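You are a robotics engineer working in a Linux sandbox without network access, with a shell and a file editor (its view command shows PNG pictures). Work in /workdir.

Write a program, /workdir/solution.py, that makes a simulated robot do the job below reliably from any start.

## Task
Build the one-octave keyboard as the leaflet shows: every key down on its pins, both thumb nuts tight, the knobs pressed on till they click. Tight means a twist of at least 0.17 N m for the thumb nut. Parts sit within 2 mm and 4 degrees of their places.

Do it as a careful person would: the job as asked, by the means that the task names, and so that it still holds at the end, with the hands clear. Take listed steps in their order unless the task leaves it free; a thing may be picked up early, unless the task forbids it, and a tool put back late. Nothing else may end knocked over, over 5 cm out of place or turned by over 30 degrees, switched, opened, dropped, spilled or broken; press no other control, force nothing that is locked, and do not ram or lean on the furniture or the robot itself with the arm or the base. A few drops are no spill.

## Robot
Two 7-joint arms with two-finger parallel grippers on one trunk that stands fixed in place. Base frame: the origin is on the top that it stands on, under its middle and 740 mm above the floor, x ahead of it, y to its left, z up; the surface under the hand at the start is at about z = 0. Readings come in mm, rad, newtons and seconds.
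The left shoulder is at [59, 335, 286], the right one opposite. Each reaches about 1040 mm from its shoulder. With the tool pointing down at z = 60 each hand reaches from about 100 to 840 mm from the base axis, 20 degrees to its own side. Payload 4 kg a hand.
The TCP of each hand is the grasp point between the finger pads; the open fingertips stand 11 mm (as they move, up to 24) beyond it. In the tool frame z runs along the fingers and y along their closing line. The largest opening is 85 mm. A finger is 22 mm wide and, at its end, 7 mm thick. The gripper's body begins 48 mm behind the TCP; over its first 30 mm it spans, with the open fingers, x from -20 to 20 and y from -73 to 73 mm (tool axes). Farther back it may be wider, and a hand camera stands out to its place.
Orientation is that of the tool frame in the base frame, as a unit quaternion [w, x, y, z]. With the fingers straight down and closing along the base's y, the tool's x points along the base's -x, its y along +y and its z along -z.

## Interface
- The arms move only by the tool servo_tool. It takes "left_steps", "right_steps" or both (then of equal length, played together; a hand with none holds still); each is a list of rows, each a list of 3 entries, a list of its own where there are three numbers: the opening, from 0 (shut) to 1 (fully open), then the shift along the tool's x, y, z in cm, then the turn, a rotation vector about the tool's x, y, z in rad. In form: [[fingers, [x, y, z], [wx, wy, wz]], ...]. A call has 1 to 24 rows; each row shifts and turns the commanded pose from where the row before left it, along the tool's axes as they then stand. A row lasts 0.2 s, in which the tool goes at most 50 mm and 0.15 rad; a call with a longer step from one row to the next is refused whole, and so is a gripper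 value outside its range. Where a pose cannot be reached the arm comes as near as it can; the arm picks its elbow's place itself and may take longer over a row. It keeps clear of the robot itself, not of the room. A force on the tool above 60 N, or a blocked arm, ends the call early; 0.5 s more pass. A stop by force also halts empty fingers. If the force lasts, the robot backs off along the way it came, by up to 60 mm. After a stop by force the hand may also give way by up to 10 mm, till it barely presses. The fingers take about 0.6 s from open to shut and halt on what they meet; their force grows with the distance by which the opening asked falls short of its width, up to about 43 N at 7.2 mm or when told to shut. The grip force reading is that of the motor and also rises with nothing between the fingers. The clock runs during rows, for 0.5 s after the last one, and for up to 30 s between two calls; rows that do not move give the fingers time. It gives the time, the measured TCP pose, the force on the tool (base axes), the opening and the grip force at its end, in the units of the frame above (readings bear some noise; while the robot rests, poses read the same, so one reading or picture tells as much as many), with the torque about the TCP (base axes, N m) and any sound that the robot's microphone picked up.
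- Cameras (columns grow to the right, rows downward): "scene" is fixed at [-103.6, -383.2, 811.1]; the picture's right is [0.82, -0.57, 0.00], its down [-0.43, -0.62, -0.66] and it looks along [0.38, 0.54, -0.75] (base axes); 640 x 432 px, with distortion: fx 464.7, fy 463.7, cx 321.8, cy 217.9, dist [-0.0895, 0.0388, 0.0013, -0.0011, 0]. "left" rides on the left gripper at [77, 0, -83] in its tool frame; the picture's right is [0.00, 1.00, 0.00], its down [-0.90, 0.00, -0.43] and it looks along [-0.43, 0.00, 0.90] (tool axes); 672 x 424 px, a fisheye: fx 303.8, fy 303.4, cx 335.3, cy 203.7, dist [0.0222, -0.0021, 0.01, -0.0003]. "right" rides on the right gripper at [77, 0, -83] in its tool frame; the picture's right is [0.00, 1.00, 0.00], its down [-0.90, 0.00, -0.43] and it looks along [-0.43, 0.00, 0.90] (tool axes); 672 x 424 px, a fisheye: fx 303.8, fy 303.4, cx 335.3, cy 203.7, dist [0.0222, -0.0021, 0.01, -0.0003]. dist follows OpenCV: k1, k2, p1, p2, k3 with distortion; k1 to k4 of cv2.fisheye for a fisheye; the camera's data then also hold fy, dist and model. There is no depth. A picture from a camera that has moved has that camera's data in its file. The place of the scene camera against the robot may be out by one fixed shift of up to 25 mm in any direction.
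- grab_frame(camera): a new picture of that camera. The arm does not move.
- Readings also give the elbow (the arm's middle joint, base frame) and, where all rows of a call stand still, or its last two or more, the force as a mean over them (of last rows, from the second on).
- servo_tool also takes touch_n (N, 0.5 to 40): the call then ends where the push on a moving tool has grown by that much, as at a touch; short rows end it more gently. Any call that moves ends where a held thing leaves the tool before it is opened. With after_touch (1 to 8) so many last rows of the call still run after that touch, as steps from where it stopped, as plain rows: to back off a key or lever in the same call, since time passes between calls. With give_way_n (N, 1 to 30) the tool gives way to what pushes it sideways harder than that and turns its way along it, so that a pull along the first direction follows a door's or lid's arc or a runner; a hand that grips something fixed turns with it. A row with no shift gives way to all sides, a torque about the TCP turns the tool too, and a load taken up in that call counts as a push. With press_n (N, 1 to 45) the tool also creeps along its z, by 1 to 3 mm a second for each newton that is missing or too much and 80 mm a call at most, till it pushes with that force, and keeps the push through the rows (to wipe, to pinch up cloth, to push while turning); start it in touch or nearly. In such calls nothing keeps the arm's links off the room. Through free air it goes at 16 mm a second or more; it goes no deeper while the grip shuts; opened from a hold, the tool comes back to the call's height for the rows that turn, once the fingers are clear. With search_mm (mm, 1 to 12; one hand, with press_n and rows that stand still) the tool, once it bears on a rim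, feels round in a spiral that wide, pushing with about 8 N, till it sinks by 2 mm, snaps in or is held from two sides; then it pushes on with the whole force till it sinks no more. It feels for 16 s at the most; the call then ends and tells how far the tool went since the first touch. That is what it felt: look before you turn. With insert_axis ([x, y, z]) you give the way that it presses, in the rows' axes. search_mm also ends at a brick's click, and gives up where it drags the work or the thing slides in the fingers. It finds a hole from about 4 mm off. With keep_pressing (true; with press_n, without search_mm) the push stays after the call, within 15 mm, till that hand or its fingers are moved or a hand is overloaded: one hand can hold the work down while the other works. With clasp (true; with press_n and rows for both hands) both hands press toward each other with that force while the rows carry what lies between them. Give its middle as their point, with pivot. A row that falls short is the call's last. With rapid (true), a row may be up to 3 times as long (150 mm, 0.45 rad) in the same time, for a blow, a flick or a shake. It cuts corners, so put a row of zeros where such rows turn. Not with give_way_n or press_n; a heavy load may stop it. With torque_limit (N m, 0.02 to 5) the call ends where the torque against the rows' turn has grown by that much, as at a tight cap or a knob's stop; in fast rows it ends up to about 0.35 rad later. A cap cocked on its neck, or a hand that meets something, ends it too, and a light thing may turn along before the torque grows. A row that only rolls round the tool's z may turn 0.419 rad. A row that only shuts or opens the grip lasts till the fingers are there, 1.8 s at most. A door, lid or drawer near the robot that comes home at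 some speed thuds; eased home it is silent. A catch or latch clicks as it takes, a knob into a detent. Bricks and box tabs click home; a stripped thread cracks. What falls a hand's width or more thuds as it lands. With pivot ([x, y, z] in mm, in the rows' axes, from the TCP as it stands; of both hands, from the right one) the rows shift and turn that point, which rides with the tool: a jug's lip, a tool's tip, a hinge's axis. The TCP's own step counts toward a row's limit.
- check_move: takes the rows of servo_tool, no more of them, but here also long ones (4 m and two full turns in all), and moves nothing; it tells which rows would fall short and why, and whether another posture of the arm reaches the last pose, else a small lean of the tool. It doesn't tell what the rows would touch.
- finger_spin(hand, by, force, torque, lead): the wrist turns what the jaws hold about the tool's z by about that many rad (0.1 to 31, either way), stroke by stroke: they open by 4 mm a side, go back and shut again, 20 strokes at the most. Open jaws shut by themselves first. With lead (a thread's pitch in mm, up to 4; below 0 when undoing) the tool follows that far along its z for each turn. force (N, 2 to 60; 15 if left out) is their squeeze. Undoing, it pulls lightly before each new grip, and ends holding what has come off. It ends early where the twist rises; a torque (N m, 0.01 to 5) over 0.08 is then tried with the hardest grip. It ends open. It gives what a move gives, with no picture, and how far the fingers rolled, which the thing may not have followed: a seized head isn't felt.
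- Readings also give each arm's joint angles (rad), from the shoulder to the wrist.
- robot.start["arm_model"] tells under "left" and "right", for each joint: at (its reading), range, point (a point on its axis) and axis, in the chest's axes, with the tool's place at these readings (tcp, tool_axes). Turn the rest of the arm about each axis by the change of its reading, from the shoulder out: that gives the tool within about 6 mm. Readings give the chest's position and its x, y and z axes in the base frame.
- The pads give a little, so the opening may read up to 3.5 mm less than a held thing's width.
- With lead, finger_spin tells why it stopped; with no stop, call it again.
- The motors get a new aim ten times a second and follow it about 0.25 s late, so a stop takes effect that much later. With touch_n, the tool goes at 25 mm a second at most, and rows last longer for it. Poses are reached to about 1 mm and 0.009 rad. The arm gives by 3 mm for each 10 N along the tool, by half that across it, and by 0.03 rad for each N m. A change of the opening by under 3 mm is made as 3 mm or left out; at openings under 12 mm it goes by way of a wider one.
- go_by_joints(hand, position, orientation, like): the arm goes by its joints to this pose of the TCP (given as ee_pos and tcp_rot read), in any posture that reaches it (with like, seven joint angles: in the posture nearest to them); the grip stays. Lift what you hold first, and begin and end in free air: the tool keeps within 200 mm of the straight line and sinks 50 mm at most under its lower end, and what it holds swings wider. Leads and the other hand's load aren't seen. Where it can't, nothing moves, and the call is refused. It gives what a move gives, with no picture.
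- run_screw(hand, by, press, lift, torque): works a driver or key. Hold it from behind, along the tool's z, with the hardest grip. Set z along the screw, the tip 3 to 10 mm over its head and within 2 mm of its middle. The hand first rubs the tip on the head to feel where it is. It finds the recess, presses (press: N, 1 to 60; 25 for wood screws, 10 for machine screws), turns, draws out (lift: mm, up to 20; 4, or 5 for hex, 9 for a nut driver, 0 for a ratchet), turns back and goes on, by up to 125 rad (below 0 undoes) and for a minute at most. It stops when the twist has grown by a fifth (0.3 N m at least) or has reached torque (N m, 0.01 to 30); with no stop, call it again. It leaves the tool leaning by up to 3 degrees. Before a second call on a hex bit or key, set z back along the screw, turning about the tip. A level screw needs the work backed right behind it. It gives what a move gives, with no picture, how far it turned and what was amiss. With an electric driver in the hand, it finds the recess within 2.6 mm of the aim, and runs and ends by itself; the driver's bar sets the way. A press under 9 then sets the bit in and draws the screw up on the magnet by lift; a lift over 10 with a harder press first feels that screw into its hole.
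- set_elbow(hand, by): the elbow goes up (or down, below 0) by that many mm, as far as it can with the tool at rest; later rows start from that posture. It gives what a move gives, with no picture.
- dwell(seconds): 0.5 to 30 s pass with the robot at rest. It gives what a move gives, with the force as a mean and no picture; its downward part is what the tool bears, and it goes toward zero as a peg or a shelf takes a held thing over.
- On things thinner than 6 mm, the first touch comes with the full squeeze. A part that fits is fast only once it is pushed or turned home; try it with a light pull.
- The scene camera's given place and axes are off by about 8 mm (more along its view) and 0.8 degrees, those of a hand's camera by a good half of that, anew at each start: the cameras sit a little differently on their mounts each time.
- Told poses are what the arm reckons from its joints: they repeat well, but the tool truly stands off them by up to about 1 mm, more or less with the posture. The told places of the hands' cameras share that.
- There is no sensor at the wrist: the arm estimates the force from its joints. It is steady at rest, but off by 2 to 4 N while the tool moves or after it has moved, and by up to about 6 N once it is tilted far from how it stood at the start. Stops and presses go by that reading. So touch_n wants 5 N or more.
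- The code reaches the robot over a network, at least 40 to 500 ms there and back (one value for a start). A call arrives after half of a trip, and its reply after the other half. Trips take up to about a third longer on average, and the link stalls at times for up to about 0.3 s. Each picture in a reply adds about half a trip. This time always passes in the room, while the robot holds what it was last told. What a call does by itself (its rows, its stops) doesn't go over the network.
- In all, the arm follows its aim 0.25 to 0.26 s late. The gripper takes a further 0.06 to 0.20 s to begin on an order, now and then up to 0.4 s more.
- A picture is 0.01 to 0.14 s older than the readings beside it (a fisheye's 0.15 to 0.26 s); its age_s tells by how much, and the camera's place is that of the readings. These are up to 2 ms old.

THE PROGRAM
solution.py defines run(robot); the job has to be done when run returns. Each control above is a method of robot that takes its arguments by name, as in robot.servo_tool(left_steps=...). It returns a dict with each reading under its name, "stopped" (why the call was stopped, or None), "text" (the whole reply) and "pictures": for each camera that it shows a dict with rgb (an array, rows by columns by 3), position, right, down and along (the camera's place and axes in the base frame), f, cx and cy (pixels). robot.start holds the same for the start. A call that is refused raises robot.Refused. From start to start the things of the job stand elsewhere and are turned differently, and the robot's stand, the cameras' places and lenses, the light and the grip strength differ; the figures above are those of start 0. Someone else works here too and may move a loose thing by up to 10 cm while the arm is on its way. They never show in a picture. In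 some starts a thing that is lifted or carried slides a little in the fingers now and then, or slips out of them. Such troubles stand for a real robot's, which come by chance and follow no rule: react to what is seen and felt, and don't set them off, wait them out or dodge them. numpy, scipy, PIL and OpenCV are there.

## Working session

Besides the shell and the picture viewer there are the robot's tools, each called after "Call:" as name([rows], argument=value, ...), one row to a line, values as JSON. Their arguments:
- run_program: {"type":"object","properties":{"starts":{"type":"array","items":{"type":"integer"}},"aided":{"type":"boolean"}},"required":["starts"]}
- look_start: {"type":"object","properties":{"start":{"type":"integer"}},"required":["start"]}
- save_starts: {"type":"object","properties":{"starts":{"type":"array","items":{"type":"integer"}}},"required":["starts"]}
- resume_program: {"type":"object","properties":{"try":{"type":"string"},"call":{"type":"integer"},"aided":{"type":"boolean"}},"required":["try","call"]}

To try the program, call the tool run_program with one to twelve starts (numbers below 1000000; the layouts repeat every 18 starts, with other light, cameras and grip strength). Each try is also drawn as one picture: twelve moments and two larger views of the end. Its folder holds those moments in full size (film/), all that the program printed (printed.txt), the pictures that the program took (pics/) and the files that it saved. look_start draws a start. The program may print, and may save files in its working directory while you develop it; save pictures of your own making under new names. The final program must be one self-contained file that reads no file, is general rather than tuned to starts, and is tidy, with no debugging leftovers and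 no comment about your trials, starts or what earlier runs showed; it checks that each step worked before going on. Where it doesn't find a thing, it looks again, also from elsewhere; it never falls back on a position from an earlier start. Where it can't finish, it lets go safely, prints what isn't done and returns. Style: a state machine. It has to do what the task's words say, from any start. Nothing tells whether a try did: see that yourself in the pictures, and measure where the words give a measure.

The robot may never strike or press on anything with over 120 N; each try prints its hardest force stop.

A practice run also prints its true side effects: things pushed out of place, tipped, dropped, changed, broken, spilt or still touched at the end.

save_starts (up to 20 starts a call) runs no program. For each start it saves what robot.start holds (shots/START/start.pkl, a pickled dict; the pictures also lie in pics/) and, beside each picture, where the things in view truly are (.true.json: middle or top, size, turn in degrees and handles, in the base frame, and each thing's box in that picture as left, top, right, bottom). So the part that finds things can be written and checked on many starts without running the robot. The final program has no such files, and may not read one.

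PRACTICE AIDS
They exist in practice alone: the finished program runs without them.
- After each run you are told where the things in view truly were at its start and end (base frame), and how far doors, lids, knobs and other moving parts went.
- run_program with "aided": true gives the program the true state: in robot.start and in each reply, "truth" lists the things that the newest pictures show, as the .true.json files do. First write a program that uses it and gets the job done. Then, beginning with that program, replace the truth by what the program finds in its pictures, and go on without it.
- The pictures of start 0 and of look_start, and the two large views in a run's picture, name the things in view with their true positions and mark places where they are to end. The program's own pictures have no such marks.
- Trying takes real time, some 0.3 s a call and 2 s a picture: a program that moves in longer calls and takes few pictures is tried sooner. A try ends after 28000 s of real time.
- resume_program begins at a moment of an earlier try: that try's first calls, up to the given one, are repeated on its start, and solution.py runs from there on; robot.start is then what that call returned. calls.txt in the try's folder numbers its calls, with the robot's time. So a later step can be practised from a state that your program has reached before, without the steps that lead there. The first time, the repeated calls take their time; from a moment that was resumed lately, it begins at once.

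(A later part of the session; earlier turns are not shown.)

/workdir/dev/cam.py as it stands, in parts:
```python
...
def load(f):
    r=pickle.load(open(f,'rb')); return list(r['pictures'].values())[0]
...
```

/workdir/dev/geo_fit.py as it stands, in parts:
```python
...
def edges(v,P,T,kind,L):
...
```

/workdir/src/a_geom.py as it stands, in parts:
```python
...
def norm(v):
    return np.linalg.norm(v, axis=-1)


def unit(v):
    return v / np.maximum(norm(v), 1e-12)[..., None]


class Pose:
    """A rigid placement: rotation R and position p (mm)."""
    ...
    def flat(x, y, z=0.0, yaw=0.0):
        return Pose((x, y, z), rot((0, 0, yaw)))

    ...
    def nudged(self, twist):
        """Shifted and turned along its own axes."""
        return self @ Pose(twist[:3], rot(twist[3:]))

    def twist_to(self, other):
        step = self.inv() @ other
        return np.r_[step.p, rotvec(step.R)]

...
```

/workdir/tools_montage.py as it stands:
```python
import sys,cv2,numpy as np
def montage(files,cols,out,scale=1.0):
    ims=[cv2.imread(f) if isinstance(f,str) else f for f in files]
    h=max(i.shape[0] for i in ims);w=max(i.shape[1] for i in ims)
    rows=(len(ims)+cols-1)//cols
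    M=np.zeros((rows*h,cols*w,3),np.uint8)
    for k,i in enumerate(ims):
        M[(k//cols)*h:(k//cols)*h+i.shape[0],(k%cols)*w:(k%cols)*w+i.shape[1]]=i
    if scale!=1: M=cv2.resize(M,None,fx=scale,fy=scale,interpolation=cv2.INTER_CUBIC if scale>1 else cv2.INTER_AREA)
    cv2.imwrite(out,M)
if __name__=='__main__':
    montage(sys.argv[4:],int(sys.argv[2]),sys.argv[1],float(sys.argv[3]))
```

View /workdir/tmp/a.png

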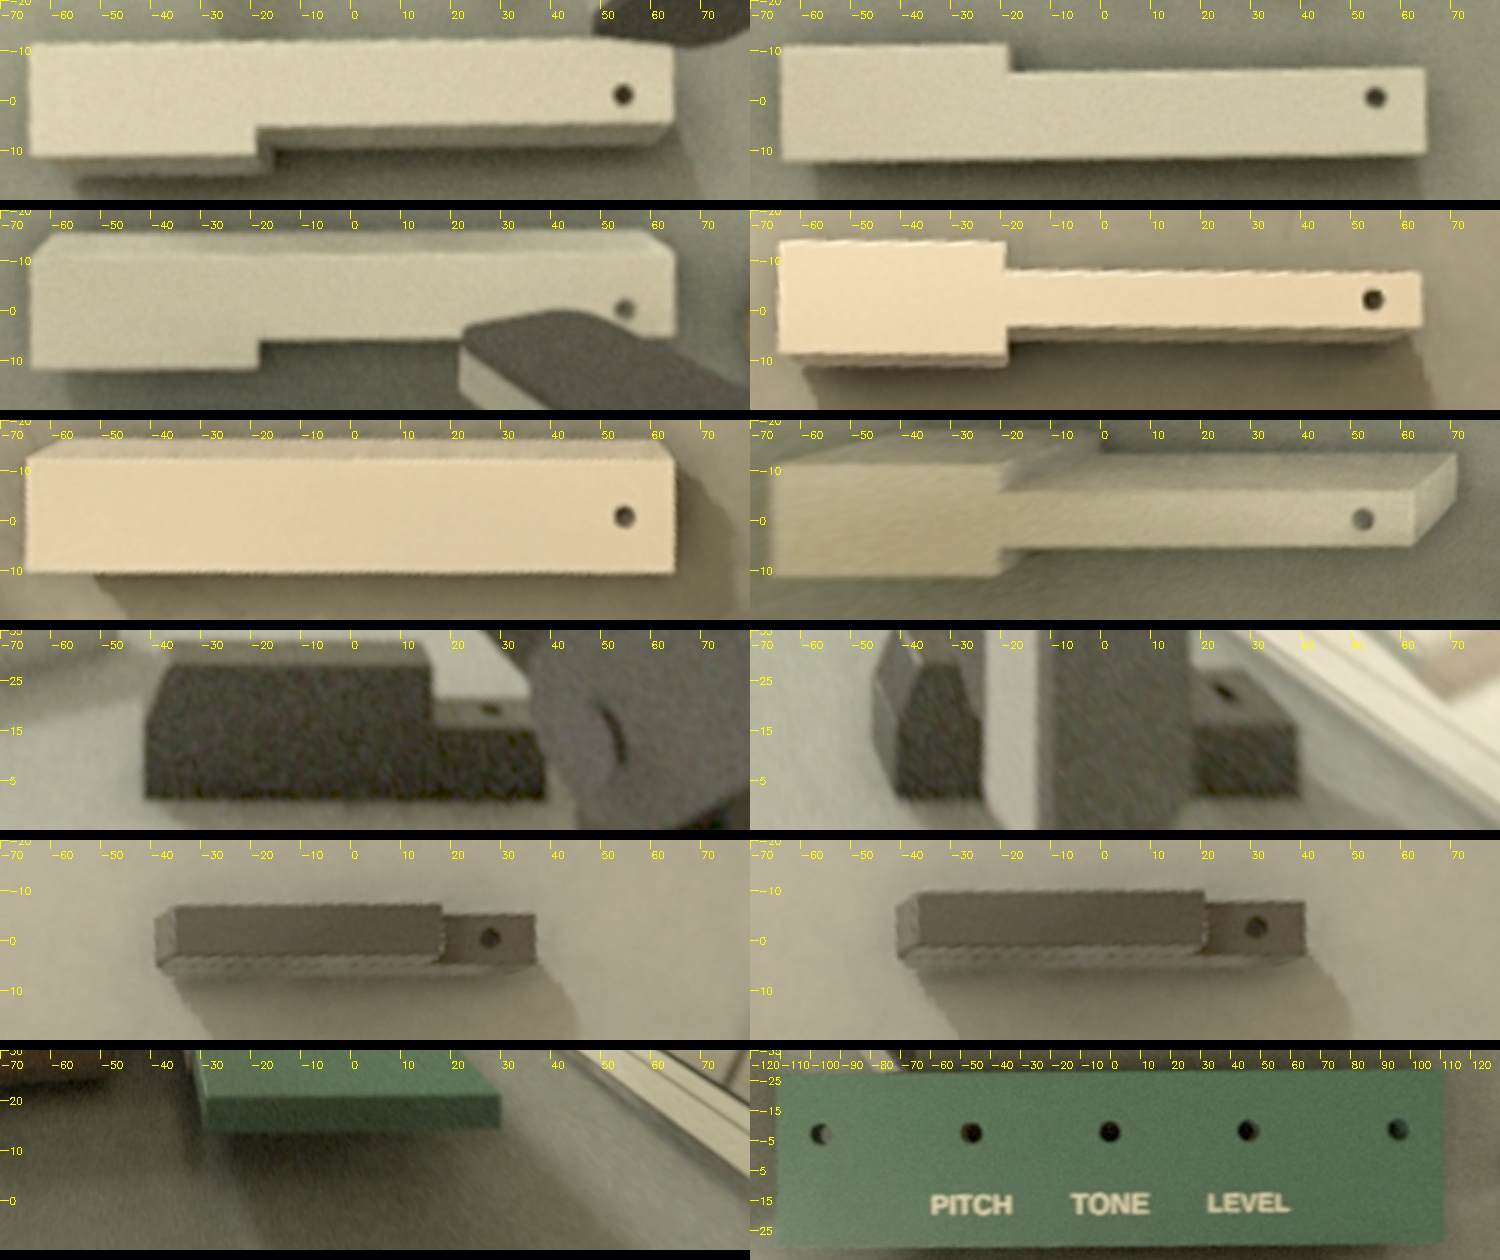

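```bash
cd /workdir; cat > src/b_vision.py <<'E'


# ---------------------------------------------------------------- cameras and edge fitting

CAMERA_MOUNT = Pose((77, 0, -83), np.array([[0, -0.9032, -0.4292], [1, 0, 0], [0, -0.4292, 0.9032]]))
PAD_LENGTH = 37.5


def tip_reach(gap):
    """How far the fingertips stand beyond the TCP at this opening."""
    return 24.1 - 13.0 * (gap / 85.0) ** 2.8


def hand_blocks(gap):
    """Boxes (tool frame) that enclose the gripper as its own camera sees it."""
    tip, half = tip_reach(gap), gap / 2
    sizes = [(12, half - 0.8, half + 8.5, tip - 40, tip + 1), (14, half + 1, half + 17, tip - 64, tip - 4),
             (20, min(half, 22) + 6, half + 37, -90, tip - 31), (36, 0, 60, -130, -66)]
    right = [[(-x, y0, z0), (x, y1, z1)] for x, y0, y1, z0, z1 in sizes]
    left = [[(-x, -y1, z0), (x, -y0, z1)] for x, y0, y1, z0, z1 in sizes]
    return np.array(right + left, float)


def blocked(points, eye, blocks, inset=0.0):
    """Which points are hidden from the eye by one of the boxes."""
    if len(blocks) == 0:
        return np.zeros(len(points), bool)
    way = eye - points
    way = np.where(abs(way) < 1e-9, 1e-9, way)[:, None]
    a = (blocks[None, :, 0] + inset - points[:, None]) / way
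    b = (blocks[None, :, 1] - inset - points[:, None]) / way
    enter, leave = np.minimum(a, b).max(2), np.maximum(a, b).min(2)
    return ((enter < leave) & (leave > 0) & (enter < 1)).any(1)


class View:
    """A picture of a hand's fisheye camera and where it was taken."""

    def __init__(self, picture, tool, mount, gap):
        self.image = np.asarray(picture["rgb"], np.float32)
        self.focal = vec(picture["f"], picture["fy"])
        self.centre = vec(picture["cx"], picture["cy"])
        self.dist = np.array(picture["dist"], float)
        self.tool, self.gap = tool, gap
        self.camera = tool @ mount

    def bend(self, angle):
        k, sq = self.dist, angle * angle
        return 1 + sq * (k[0] + sq * (k[1] + sq * (k[2] + sq * k[3])))

    def project(self, points):
        q = (np.asarray(points, float) - self.camera.p) @ self.camera.R
        off = np.maximum(np.hypot(q[..., 0], q[..., 1]), 1e-9)
        angle = np.minimum(np.arctan2(off, q[..., 2]), 1.5)
        return q[..., :2] * (angle * self.bend(angle) / off)[..., None] * self.focal + self.centre

    def rays(self, pixels):
        q = (np.asarray(pixels, float) - self.centre) / self.focal
        radius = np.maximum(norm(q), 1e-9)
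        angle = radius
        for _ in range(6):
            angle = radius / self.bend(angle)
        local = np.concatenate([q * (np.sin(angle) / radius)[..., None], np.cos(angle)[..., None]], -1)
        return local @ self.camera.R.T

    def at_height(self, pixels, z):
        rays = self.rays(pixels)
        return self.camera.p + rays * ((z - self.camera.p[2]) / np.minimum(rays[..., 2], -1e-3))[..., None]

    def inside(self, pixels, margin=4):
        height, width = self.image.shape[:2]
        return ((pixels[..., 0] > margin) & (pixels[..., 0] < width - 1 - margin) & (pixels[..., 1] > margin)
                & (pixels[..., 1] < height - 1 - margin) & (norm(pixels - self.centre) < 1.06 * self.focal[0]))

    def behind_hand(self, points):
        back = self.tool.inv()
        return blocked(back(points), back(self.camera.p), hand_blocks(self.gap))

    def sample(self, pixels, image=None):
        grid = np.atleast_3d(pixels[None] if pixels.ndim == 2 else pixels).astype(np.float32)
        out = cv2.remap(self.image if image is None else image, grid[..., 0], grid[..., 1], cv2.INTER_LINEAR,
                        borderMode=cv2.BORDER_REPLICATE)
        return out[0] if pixels.ndim == 2 else out


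PLAIN, REDNESS = 0, 1


class Shape:
    """A rigid thing as points along its edges, and as boxes that hide what lies behind it."""

    def __init__(self, spacing=2.5):
        self.spacing = spacing
        self.edges = np.zeros((0, 16))
        self.blocks = np.zeros((0, 2, 3))

    def add(self, points, along, face_a, face_b, radius=0.0, crease=True, colour=PLAIN, side=0):
        rows = np.zeros((len(points), 16))
        rows[:, 0:3], rows[:, 3:6], rows[:, 6:9], rows[:, 9:12] = points, along, face_a, face_b
        rows[:, 12:] = radius, crease and not radius, colour, side
        self.edges = np.vstack([self.edges, rows])

    def line(self, a, b, face_a, face_b, margin=1.0, **style):
        a, b = vec(*a), vec(*b)
        length = norm(b - a)
        if length > 2 * margin + 0.5:
            count = max(1, round((length - 2 * margin) / self.spacing))
            steps = margin + (np.arange(count) + 0.5) * (length - 2 * margin) / count
            self.add(a + steps[:, None] * (b - a) / length, (b - a) / length, face_a, face_b, **style)

    def block(self, low, high):
        self.blocks = np.concatenate([self.blocks, [np.sort([low, high], axis=0)]])

    def prism(self, outline, start, end, axis=2, **style):
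        """A counter-clockwise outline drawn out along an axis."""
        def place(a, b, c):
            return np.roll(vec(a, b, c), axis - 2)
        corners = np.array(outline, float)
        sides = unit(np.roll(corners, -1, 0) - corners)
        normals = [place(s[1], -s[0], 0) for s in sides]
        for i, (a, b) in enumerate(zip(corners, np.roll(corners, -1, 0))):
            self.line(place(*a, start), place(*b, start), normals[i], place(0, 0, -1), **style)
            self.line(place(*a, end), place(*b, end), normals[i], place(0, 0, 1), **style)
            if sides[i - 1] @ (sides[i][1], -sides[i][0]) > 0:
                self.line(place(*a, start), place(*a, end), normals[i - 1], normals[i], **style)

    def box(self, low, high, radius=0.0, **style):
        low, high = np.sort([low, high], axis=0)
        self.block(low + 0.6 * radius, high - 0.6 * radius)
        (x0, y0, z0), (x1, y1, z1) = low + radius, high - radius
        self.prism([(x0, y0), (x1, y0), (x1, y1), (x0, y1)], z0, z1, radius=radius, **style)

    def rod(self, x, y, radius, z0, z1, **style):
        for side in (-1, 1):
            self.line((x, y, z0), (x, y, z1), 0, 0, margin=0, radius=radius, side=side, **style)

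    def ring(self, x, y, z, radius, up=1, hole=False, count=32, **style):
        angles = (np.arange(count) + 0.5) * 2 * math.pi / count
        out = np.c_[np.cos(angles), np.sin(angles), np.zeros(count)]
        self.add((x, y, z) + radius * out, np.cross((0, 0, 1), out), (0, 0, up), (0, 0, up) if hole else out, **style)

    def outline(self, eye):
        """The edge points that show from the eye (own frame), their directions and their rows."""
        rows = self.edges
        points, along, face_a, face_b = rows[:, 0:3], rows[:, 3:6], rows[:, 6:9], rows[:, 9:12]
        radius, crease, side = rows[:, 12], rows[:, 13] > 0, rows[:, 15]
        sight = unit(eye - points)
        facing_a, facing_b = (face_a * sight).sum(1), (face_b * sight).sum(1)
        across = unit(np.cross(along, sight))
        sign = np.where(side != 0, side, np.sign((across * (face_a + face_b)).sum(1)))
        points = points + across * (sign * radius)[:, None]
        shows = (side != 0) | (facing_a * facing_b < 0) | (crease & (facing_a > 0.12) & (facing_b > 0.12))
        shows &= abs((along * sight).sum(1)) < 0.95
        index = np.flatnonzero(shows)
        index = index[~blocked(points[index], eye, self.blocks, 0.25)]
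        return points[index], along[index], index


def find_edges(view, pixels, normals, colours, reach):
    """For each point, the offset along its normal to the best edge near it, and that edge's strength."""
    steps = np.arange(-reach - 2.5, reach + 2.51, 0.5)
    line = pixels[:, None] + normals[:, None] * steps[None, :, None]
    along = normals[:, None, ::-1] * (1, -1)
    profile = sum(view.sample(line + k * along) for k in (-1.2, 0, 1.2)) / 3
    profile = 16 * np.sqrt(profile + 8)
    red = colours == REDNESS
    profile[red] = (profile[red, :, 0] - profile[red, :, 1])[..., None] * 0.8
    slope = norm(2 * (profile[:, 4:] - profile[:, :-4]) + 2 * (profile[:, 3:-1] - profile[:, 1:-3])) / 6
    steps = steps[3:-3]
    before, here, after = slope[:, :-2], slope[:, 1:-1], slope[:, 2:]
    merit = np.where((here > before) & (here >= after), np.sqrt(here) * np.exp(-1.5 * (steps / reach) ** 2), 0)
    best = np.arange(len(pixels)), merit.argmax(1)
    curve = np.minimum(before[best] - 2 * here[best] + after[best], -1e-6)
    offset = steps[best[1]] + np.clip(0.25 * (before[best] - after[best]) / curve, -0.25, 0.25)
    return offset, np.where(merit[best] > 0, here[best], 0)


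@dataclass
class Edges:
    """Edge points of a shape (own frame) matched with points of a picture."""
    view: View
    points: np.ndarray
    normals: np.ndarray
    found: np.ndarray
    trust: np.ndarray
    index: np.ndarray

    def misses(self, pose):
        return ((self.view.project(pose(self.points)) - self.found) * self.normals).sum(1)


def match_edges(view, shape, pose, reach, others=()):
    points, along, index = shape.outline(pose.inv()(view.camera.p))
    world = pose(points)
    pixels = view.project(world)
    keep = view.inside(pixels) & ~view.behind_hand(world)
    for other, place in others:
        back = place.inv()
        keep &= ~blocked(back(world), back(view.camera.p), other.blocks, -0.8)
    points, along, index, pixels = points[keep], along[keep], index[keep], pixels[keep]
    if len(points) == 0:
        return Edges(view, points, pixels, pixels, np.zeros(0), index)
    normals = unit(view.project(pose(points + 0.1 * along)) - pixels)[:, ::-1] * (-1, 1)
    offset, strength = find_edges(view, pixels, normals, shape.edges[index, 14], reach)
    trust = np.clip((strength - 4) / 8, 0, 1)
    return Edges(view, points, normals, pixels + normals * offset[:, None], trust, index)


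@dataclass
class Fit:
    pose: Pose
    support: float      # share of the edge points in view that lie on an edge of the picture
    count: int          # how many do
    spread: np.ndarray  # standard deviations of the pose, own axes


def fit_shape(views, shape, guess, sigma, reaches=(8, 5, 3, 2), others=(), start=None):
    """Moves a shape from a guess (good to sigma, own axes) until its edges lie on those in the pictures."""
    sigma = np.array(sigma, float)
    twist = np.zeros(6) if start is None else guess.twist_to(start)
    probes = np.diag(vec(0.05, 0.05, 0.05, 1e-3, 1e-3, 1e-3))
    for reach in reaches:
        pose = guess.nudged(twist)
        matches = [match_edges(view, shape, pose, reach, others) for view in views]

        def misses(at):
            return np.concatenate([m.misses(guess.nudged(at)) for m in matches])
        base = misses(twist)
        trust = np.concatenate([m.trust for m in matches])
        jacobian = np.array([(misses(twist + probe) - base) / probe.sum() for probe in probes]).T * sigma
        step = np.zeros(6)
        for scale in np.geomspace(0.6, 0.2, 6) * reach:
            weight = trust / (1 + ((base + jacobian @ step) / scale) ** 2) ** 2 / max(1.0, 0.3 * reach) ** 2
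            normal = jacobian.T @ (jacobian * weight[:, None]) + np.eye(6)
            step = -np.linalg.solve(normal, jacobian.T @ (weight * base) + twist / sigma)
        twist = twist + step * sigma
    good = trust * (abs(base + jacobian @ step) < 0.9)
    return Fit(guess.nudged(twist), good.sum() / max(len(good), 1), int(good.sum()),
               np.sqrt(np.diag(np.linalg.inv(normal))) * sigma)
E
cat > dev/models_p.py <<'E'
# parametric models for dev fitting
G=dict(wi=95,wo=111,vf=-86,vr=86,vs=26,zb=14,zf=15.5,zc=22,zh=40,zk=40,vk=49,vkr=84,rc=2.0,s0=-70,s1=-50,s2=-30,s3=-13.5,s4=26,s5=47,
 pitch=23.5,vw=-60,vb=-22,vp=36,pr=1.5,us=96,vst=65,rs=3,uk=46.5,vk2=65,rk=3,vbase=-84,
 kw=11.25,kt=5.5,kn=-19,kh=54.5,kr=2,kl=64,kz=16,
 bw=5.5,bt=4.5,bl=41,bn=17,bs=-36,bz=16,bh=31.5,bH=28,
 pw=111,pd=29,pt=6,pv=8,pus=96,puk=46.5,prs=3.5,prk=3.5,
 nr=12,nh=14,nhole=2.5,kr0=10,kr1=9.5,kH=20,kcap=7)
def case_shape(g=G):
    s=Shape(3.0)
    s.box((-g['wi'],g['vbase'],0),(g['wi'],g['vkr'],g['zb']))
    s.box((-g['wi'],g['vk'],g['zb']),(g['wi'],g['vkr'],g['zk']))
    e=s.edges; s.edges=e[(abs(e[:,3])>.9)&(e[:,2]>1)&~((e[:,1]>0)&(e[:,2]<20))]
    for a,b in(('s0','s1'),('s2','s3'),('s4','s5')):
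        for v,d in((g[a],-1),(g[b],1)):
            s.line((-92,v,g['zf']),(92,v,g['zf']),(0,d,0),(0,0,1),crease=False,colour=REDNESS)
            s.line((-92,v,g['zb']),(92,v,g['zb']),(0,d,0),(0,0,-1),crease=False,colour=REDNESS)
    for d in(-1,1):
        s.box((d*g['wi'],g['vf'],0),(d*g['wo'],g['vs'],g['zc']),radius=g['rc'])
        s.box((d*g['wi'],g['vs'],0),(d*g['wo'],g['vr'],g['zh']),radius=g['rc'])
        for v0,v1 in((-83,-72),(-48,-32),(-11,24)): s.line((d*g['wi'],v0,g['zb']),(d*g['wi'],v1,g['zb']),(0,0,1),(-d,0,0),colour=REDNESS)
        s.rod(d*g['us'],g['vst'],g['rs'],42,57)
    for d in(-1,0,1): s.rod(d*g['uk'],g['vk2'],g['rk'],42,57)
    s.spacing=1.5
    for k in range(8):
        s.rod((k-3.5)*g['pitch'],g['vw'],g['pr'],17,21.5,colour=REDNESS); s.rod((k-3.5)*g['pitch'],g['vp'],g['pr'],17,23,colour=REDNESS)
    for k in(-3,-2,0,1,2):
        s.rod(k*g['pitch'],g['vb'],g['pr'],17,21.5,colour=REDNESS); s.rod(k*g['pitch'],g['vp'],g['pr'],17,23,colour=REDNESS)
    return s
def white_shape(left,right,g=G):
    s=Shape(2.0); w,n,l=g['kw'],g['kn'],g['kl']
    a=-g['kt'] if left else -w; b=g['kt'] if right else w
    o=[(-w,-l),(w,-l)]+([(w,n),(b,n)] if right else [])+[(b,l),(a,l)]+([(a,n),(-w,n)] if left else [])
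    s.prism(o,0,g['kz']); s.block((-w,-l,0),(w,n,g['kz'])); s.block((a,-l,0),(b,l,g['kz']))
    s.ring(0,g['kh'],g['kz'],g['kr'],hole=True,count=12)
    return s
def black_shape(g=G):
    s=Shape(2.0); w,t,l,n,z,H,f=g['bw'],g['bt'],g['bl'],g['bn'],g['bz'],g['bH'],g['bs']
    X,Y,Z=np.eye(3); fr=unit(vec(0,-(H-z),f+l))
    for d in(-1,1):
        sd=unit(vec(d*(H-z),0,w-t))
        s.line((d*w,-l,0),(d*w,l,0),d*X,-Z); s.line((d*w,n,z),(d*w,l,z),d*X,Z); s.line((d*t,f,H),(d*t,n,H),sd,Z)
        s.line((d*w,-l,0),(d*w,-l,z),d*X,-Y); s.line((d*w,l,0),(d*w,l,z),d*X,Y); s.line((d*w,-l,z),(d*t,f,H),sd,fr); s.line((d*w,n,z),(d*t,n,H),sd,Y)
        s.line((d*w,-l,z),(d*w,n,z),d*X,sd,crease=False)
        s.line((-w,d*l,0),(w,d*l,0),d*Y,-Z)
    s.line((-w,l,z),(w,l,z),Y,Z); s.line((-w,-l,z),(w,-l,z),-Y,fr); s.line((-t,f,H),(t,f,H),fr,Z); s.line((-t,n,H),(t,n,H),Y,Z)
    s.block((-w,-l,0),(w,l,z)); s.block((-t,f,0),(t,n,H)); s.ring(0,g['bh'],z,g['kr'],hole=True,count=12)
    return s
def panel_shape(g=G):
    s=Shape(3.0); s.box((-g['pw'],-g['pd'],0),(g['pw'],g['pd'],g['pt']))
    for u in(-g['pus'],g['pus']): s.ring(u,g['pv'],g['pt'],g['prs'],hole=True,count=16)
    for u in(-g['puk'],0,g['puk']): s.ring(u,g['pv'],g['pt'],g['prk'],hole=True,count=16)
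    return s
def nut_shape(g=G):
    s=Shape(2.0); s.ring(0,0,g['nh'],g['nr']); s.ring(0,0,0,g['nr'],up=-1); s.rod(0,0,g['nr'],1,g['nh']-1); s.ring(0,0,g['nh'],g['nhole'],hole=True,count=12); return s
def knob_shape(g=G):
    s=Shape(2.0); s.ring(0,0,g['kH'],g['kr1'],crease=False); s.ring(0,0,0,g['kr0'],up=-1); s.rod(0,0,(g['kr0']+g['kr1'])/2,1,g['kH']-1); s.ring(0,0,g['kH'],g['kcap'],hole=True); return s
E
cat > dev/dv.py <<'E'
# dev helpers: exec the sources in one namespace
import glob,pickle,sys,os,time
sys.path.insert(0,'/workdir')
for _f in sorted(glob.glob('/workdir/src/*.py')): exec(compile(open(_f).read(),_f,'exec'))
from tools_montage import montage
np.set_printoptions(precision=3,suppress=True,linewidth=170)
def told_tool(pic):
    u,_,vt=np.linalg.svd(np.array([pic['right'],pic['down'],pic['along']]).T)
    return Pose(pic['position'],u@vt)@CAMERA_MOUNT.inv()
def oldview(f,d=np.zeros(6),gap=85):
    pic=list(pickle.load(open('/workdir/runs/'+f+'.pkl','rb'))['pictures'].values())[0]
    return View(pic,told_tool(pic),CAMERA_MOUNT.nudged(np.array(d,float)),gap)
def draw(view,items,scale=2,crop=None,gam=0.75,others=(),flip=True):
    im=cv2.resize((255*(view.image[:,:,::-1]/255)**gam).astype(np.uint8),None,fx=scale,fy=scale,interpolation=cv2.INTER_CUBIC)
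    for shape,pose in items:
        m=match_edges(view,shape,pose,2,[o for o in others if o[1] is not pose])
        if not len(m.points): continue
        for a,t,e in zip(view.project(pose(m.points)),m.trust,m.misses(pose)):
            c=(0,255,0) if t>.5 and abs(e)<.9 else (0,0,255) if t>.5 else (255,128,0)
            cv2.circle(im,(int(((a[0]+.5)*scale-.5)*16),int(((a[1]+.5)*scale-.5)*16)),13,c,-1,cv2.LINE_AA,4)
    if crop is not None:
        c=view.project(crop[0])*scale; w,h=crop[1:]
        im=cv2.getRectSubPix(im,(w,h),(float(round(c[0])),float(round(c[1]))))
    return np.ascontiguousarray(im[::-1,::-1]) if flip else im
def bundle(views,objs,g,free,mount0,reaches=(6,4,3,2,2,2),vs=(.4,.4,.4,.0015,.0015,.0015),ms=(3,3,3,.01,.01,.01),verbose=True):
    """objs: list of [builder(g), pose, sigma, view indices]; fits free params, object poses, mount and per-view errors"""
    nk=len(free);no=len(objs);nv=len(views)
    sg=np.r_[np.full(nk,1.5),np.concatenate([o[2] for o in objs]),ms,np.tile(vs,nv)]; x=np.zeros(len(sg))
    def state(x):
        gg=dict(g)
        for k,v in zip(free,x): gg[k]=g[k]+v
        for i,v in enumerate(views): v.camera=v.tool@mount0.nudged(x[nk+6*no:nk+6*no+6]+x[nk+6*no+6+6*i:nk+6*no+12+6*i])
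        return gg,[o[1].nudged(x[nk+6*i:nk+6*i+6]) for i,o in enumerate(objs)]
    def pts(shape,m,pose):
        r=shape.edges[m.index]; eye=pose.inv()(m.view.camera.p); ac=unit(np.cross(r[:,3:6],unit(eye-r[:,:3])))
        sgn=np.where(r[:,15]!=0,r[:,15],np.sign((ac*(r[:,6:9]+r[:,9:12])).sum(1)))
        return r[:,:3]+ac*(sgn*r[:,12])[:,None]
    for reach in reaches:
        gg,poses=state(x); shapes=[o[0](gg) for o in objs]
        M=[(i,match_edges(views[j],shapes[i],poses[i],reach,[(shapes[k],poses[k]) for k in range(no) if k!=i])) for i,o in enumerate(objs) for j in o[3]]
        M=[m for m in M if len(m[1].points)]
        def res(x,rebuild=False):
            gg,poses=state(x); sh=[o[0](gg) for o in objs] if rebuild else shapes
            if any(len(a.edges)!=len(b.edges) for a,b in zip(sh,shapes)): return None
            return np.concatenate([((m.view.project(poses[i](pts(sh[i],m,poses[i]) if rebuild else m.points))-m.found)*m.normals).sum(1) for i,m in M])
        r=res(x); tr=np.concatenate([m.trust for i,m in M]); J=[]
        for k in range(len(x)):
            e=np.zeros(len(x));e[k]=sg[k]*1e-3; a=res(x+e,k<nk)
            J.append((a-r)*1e3 if a is not None else (r-res(x-e,True))*1e3)
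        J=np.array(J).T; d=np.zeros(len(x))
        for sc in np.geomspace(.6,.25,8)*reach:
            w=tr/(1+((r+J@d)/sc)**2)**2/1.0; H=J.T@(J*w[:,None])+np.eye(len(x)); d=-np.linalg.solve(H,J.T@(w*r)+x/sg)
        x=x+d*sg
    gg,poses=state(x); sd=np.sqrt(np.diag(np.linalg.inv(H)))*sg
    if verbose:
        print('n',len(r),'med',np.median(abs(r+J@d)[tr>.5]))
        print(', '.join('%s=%.2f(%.2f)'%(k,gg[k],s) for k,s in zip(free,sd)))
        print('mount',x[nk+6*no:nk+6*no+6]*[1,1,1,1e3,1e3,1e3],'view rms',x[nk+6*no+6:].reshape(-1,6).std(0)*[1,1,1,1e3,1e3,1e3])
        for p in poses: print(p.p,round(math.degrees(p.yaw),2),round(math.degrees(p.tilt),2),end=' | ')
        print()
    return gg,poses,mount0.nudged(x[nk+6*no:nk+6*no+6])
E
cat > tmp/g2.py <<'E'
exec(open('/workdir/dev/dv.py').read()); exec(open('/workdir/dev/models_p.py').read())
d=[1.57,0.243,4.728,4.9e-3,1.35e-3,-9e-3]
names=['003_start0/c%d'%i for i in [0,1,2,3,4,5,6,8,9,10,12]]+['002_start0/'+n for n in ['case0','case1','case2','case3','panel','keysR']]
V=[oldview(n,d) for n in names]; al=range(len(V))
F=lambda x,y,yaw,z=0:Pose.flat(x,y,z,math.radians(yaw))
s=[2,2,.02,.0003,.0003,.03]
objs=[[case_shape,F(329.5,80,-90),[2,2,.02,.0003,.0003,.03],al],[lambda g:white_shape(0,1,g),F(313,-132,-95),s,[1,5,11,12,14,16]],[lambda g:white_shape(1,0,g),F(337,-195,-87),s,[16,12,11]],
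 [black_shape,F(347,256,-118),s,[0,2,3,4,12,13]],[black_shape,F(473,219,-109),s,[0,2,15,13]],[panel_shape,F(468,55,-94,17),[2,2,2,.01,.01,.03],[0,1,2,6,15,11,5]]]
free=[k for k in G if k not in 'nr nh nhole kr0 kr1 kH kcap'.split()]
g,poses,mount=bundle(V,objs,G,free,CAMERA_MOUNT.nudged(np.array(d)))
print(CAMERA_MOUNT.twist_to(mount))
it=[(o[0](g),p) for o,p in zip(objs,poses)]
montage([draw(V[i],it,others=it)[130:,100:1150] for i in (2,6,12,15)],2,'/workdir/tmp/a.png',0.9)
E
time python3 tmp/g2.py
```

```text
Traceback (most recent call last):
  File "/workdir/tmp/g2.py", line 10, in <module>
    g,poses,mount=bundle(V,objs,G,free,CAMERA_MOUNT.nudged(np.array(d)))
                  ~~~~~~^^^^^^^^^^^^^^^^^^^^^^^^^^^^^^^^^^^^^^^^^^^^^^^^
  File "<string>", line 49, in bundle
TypeError: unsupported operand type(s) for -: 'float' and 'NoneType'

real	0m2.467s
user	0m1.972s
sys	0m0.101s
```

View /workdir/tmp/a.png

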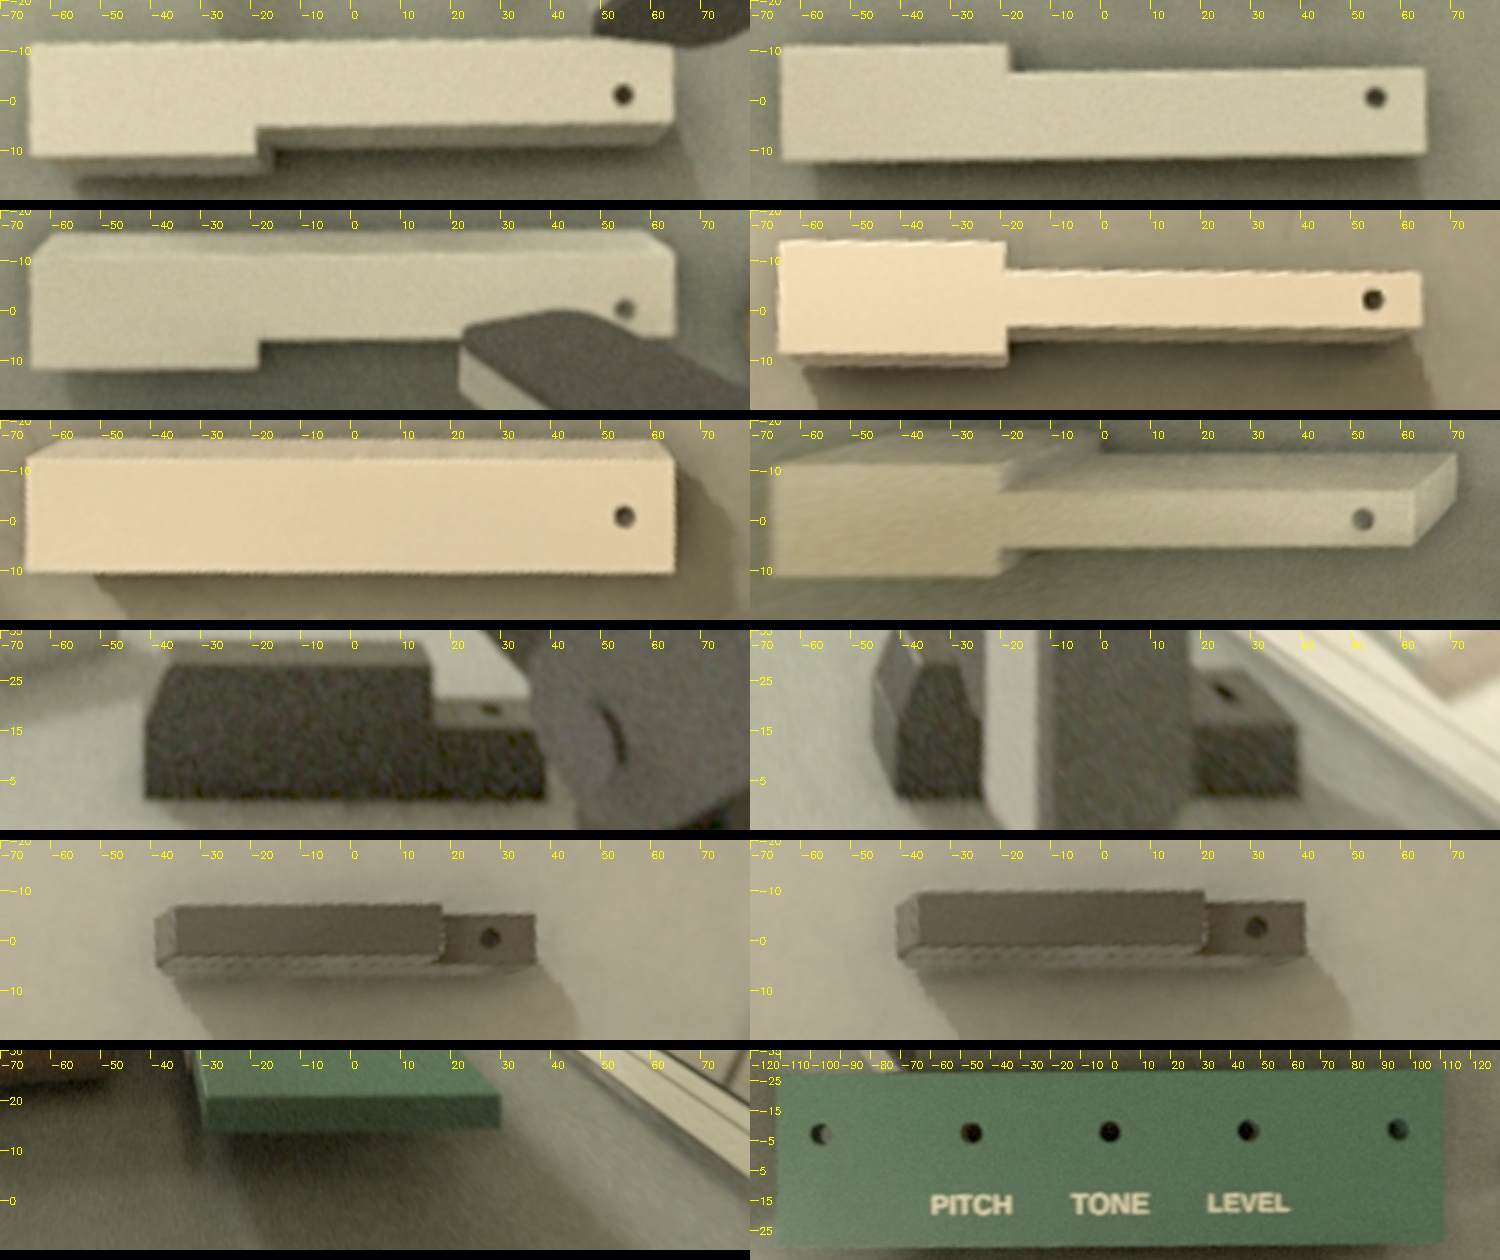

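```bash
cd /workdir; python3 - <<'E'
s=open('dev/dv.py').read()
s=s.replace("for k,v in zip(free,x): gg[k]=g[k]+v","for n,(k,v) in enumerate(zip(free,x)): gg[k]=g[k]+v+0.004+0.0011*(n*7%13)")
s=s.replace("e[k]=sg[k]*1e-3","e[k]=sg[k]*1e-4").replace("(a-r)*1e3 if a is not None else (r-res(x-e,True))*1e3","(a-r)*1e4 if a is not None else (r-res(x-e,True))*1e4")
open('dev/dv.py','w').write(s)
E
rm tmp/a.png; time python3 tmp/g2.py
```

```text
n 16740 med 0.2045373783828212
wi=94.21(0.12), wo=111.34(0.16), vf=-85.91(0.39), vr=86.69(0.40), vs=24.61(0.37), zb=14.86(0.12), zf=16.26(0.12), zc=23.43(0.18), zh=40.86(0.19), zk=39.52(0.13), vk=49.09(0.36), vkr=83.87(0.37), rc=5.13(0.25), s0=-69.53(0.37), s1=-49.53(0.36), s2=-29.57(0.36), s3=-13.61(0.36), s4=26.37(0.36), s5=46.30(0.37), pitch=23.54(0.05), vw=-59.75(0.37), vb=-21.74(0.37), vp=36.10(0.37), pr=1.53(0.04), us=95.96(0.14), vst=64.31(0.37), rs=3.22(0.06), uk=46.21(0.09), vk2=63.74(0.38), rk=2.43(0.05), vbase=-82.83(0.37), kw=11.51(0.05), kt=5.84(0.08), kn=-18.99(0.23), kh=54.12(0.17), kr=1.73(0.09), kl=64.00(0.10), kz=15.06(0.09), bw=5.30(0.09), bt=4.85(0.07), bl=40.17(0.09), bn=17.62(0.16), bs=-35.22(0.23), bz=14.93(0.15), bh=30.74(0.20), bH=26.90(0.12), pw=110.93(0.17), pd=29.13(0.06), pt=5.79(0.12), pv=9.14(0.08), pus=95.95(0.17), puk=45.96(0.12), prs=3.31(0.08), prk=3.11(0.06)
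mount [-0.19  -0.212  1.449 -0.146 -0.472  1.029] view rms [0.214 0.196 0.249 0.55  0.66  0.374]
[329.393  79.658   0.004] -90.02 0.01 | [ 313.171 -132.01    -0.001] -94.6 0.0 | [ 337.299 -195.247   -0.   ] -86.48 0.0 | [346.217 255.552  -0.   ] -118.54 0.0 | [472.304 218.32   -0.001] -108.93 0.0 | [467.199  54.249  16.334] -93.64 0.14 | 
[ 1.38   0.025  6.176  0.005  0.001 -0.008]
real	0m17.238s
user	0m18.634s
sys	0m0.452s
```

```bash
cd /workdir; python3 - <<'E'
s=open('dev/models_p.py').read()
s=s.replace("kcap=7)","kcap=7,z0=1.0,zc0=1.0)\nG.update(wi=94.5,vs=25,zb=16,zf=17.3,zc=24,zh=41,zk=40.5,vbase=-83,vst=64,vk2=64,rk=2.5,uk=46,puk=46,pv=9,kh=54,kw=11.4,kt=5.8,bl=40.5,bh=31,bt=4.8,s3=-14,s5=46,rc=2.5)")
s=s.replace("s.prism(o,0,g['kz'])","s.prism(o,g['z0'],g['kz'])").replace("s.box((d*g['wi'],g['vf'],0)","s.box((d*g['wi'],g['vf'],g['zc0'])").replace("s.box((d*g['wi'],g['vs'],0)","s.box((d*g['wi'],g['vs'],g['zc0'])")
s=s.replace("s.line((d*w,-l,0),(d*w,l,0),d*X,-Z)","s.line((d*w,-l,g['z0']),(d*w,l,g['z0']),d*X,-Z)").replace("s.line((-w,d*l,0),(w,d*l,0),d*Y,-Z)","s.line((-w,d*l,g['z0']),(w,d*l,g['z0']),d*Y,-Z)").replace("17,21.5","18.5,23").replace("17,23","18.5,25").replace("42,57","43,58")
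open('dev/models_p.py','w').write(s)
s=open('tmp/g2.py').read()
s=s.replace("kH kcap'","kH kcap kz bH kl s0'").replace("0.243,4.728","0.1,5.2")
open('tmp/g2.py','w').write(s)
E
python3 tmp/g2.py
```

```text
n 16711 med 0.20292830291447378
wi=94.42(0.10), wo=111.18(0.13), vf=-85.68(0.10), vr=86.49(0.20), vs=25.08(0.12), zb=15.75(0.11), zf=17.17(0.12), zc=23.35(0.17), zh=40.76(0.17), zk=40.43(0.11), vk=48.74(0.11), vkr=83.53(0.15), rc=2.75(0.26), s1=-49.98(0.05), s2=-30.00(0.05), s3=-14.03(0.07), s4=25.99(0.09), s5=45.93(0.12), pitch=23.58(0.04), vw=-60.24(0.09), vb=-22.19(0.10), vp=35.51(0.14), pr=1.48(0.04), us=96.07(0.12), vst=63.96(0.14), rs=3.21(0.06), uk=46.15(0.08), vk2=63.09(0.16), rk=2.29(0.05), vbase=-83.33(0.06), kw=11.51(0.05), kt=5.84(0.08), kn=-18.97(0.23), kh=54.14(0.17), kr=1.74(0.09), bw=5.23(0.08), bt=4.85(0.07), bl=40.20(0.09), bn=17.67(0.16), bs=-35.19(0.22), bz=15.97(0.13), bh=30.77(0.20), pw=110.87(0.15), pd=29.13(0.06), pt=5.81(0.13), pv=9.14(0.08), pus=95.92(0.16), puk=45.96(0.12), prs=3.30(0.08), prk=3.12(0.06), z0=0.95(0.08), zc0=2.55(0.19)
mount [-0.353  0.415  0.094  0.537 -0.078  1.156] view rms [0.21  0.277 0.259 0.84  0.75  0.39 ]
[329.907  79.614   0.   ] -90.02 0.01 | [ 313.267 -132.134    0.001] -94.59 0.0 | [ 337.417 -195.369   -0.001] -86.47 0.0 | [346.278 255.539  -0.002] -118.55 0.0 | [472.36  218.164  -0.001] -108.95 0.0 | [467.365  54.18   17.243] -93.63 0.15 | 
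[ 1.22   0.518  5.297  0.005  0.001 -0.008]
```

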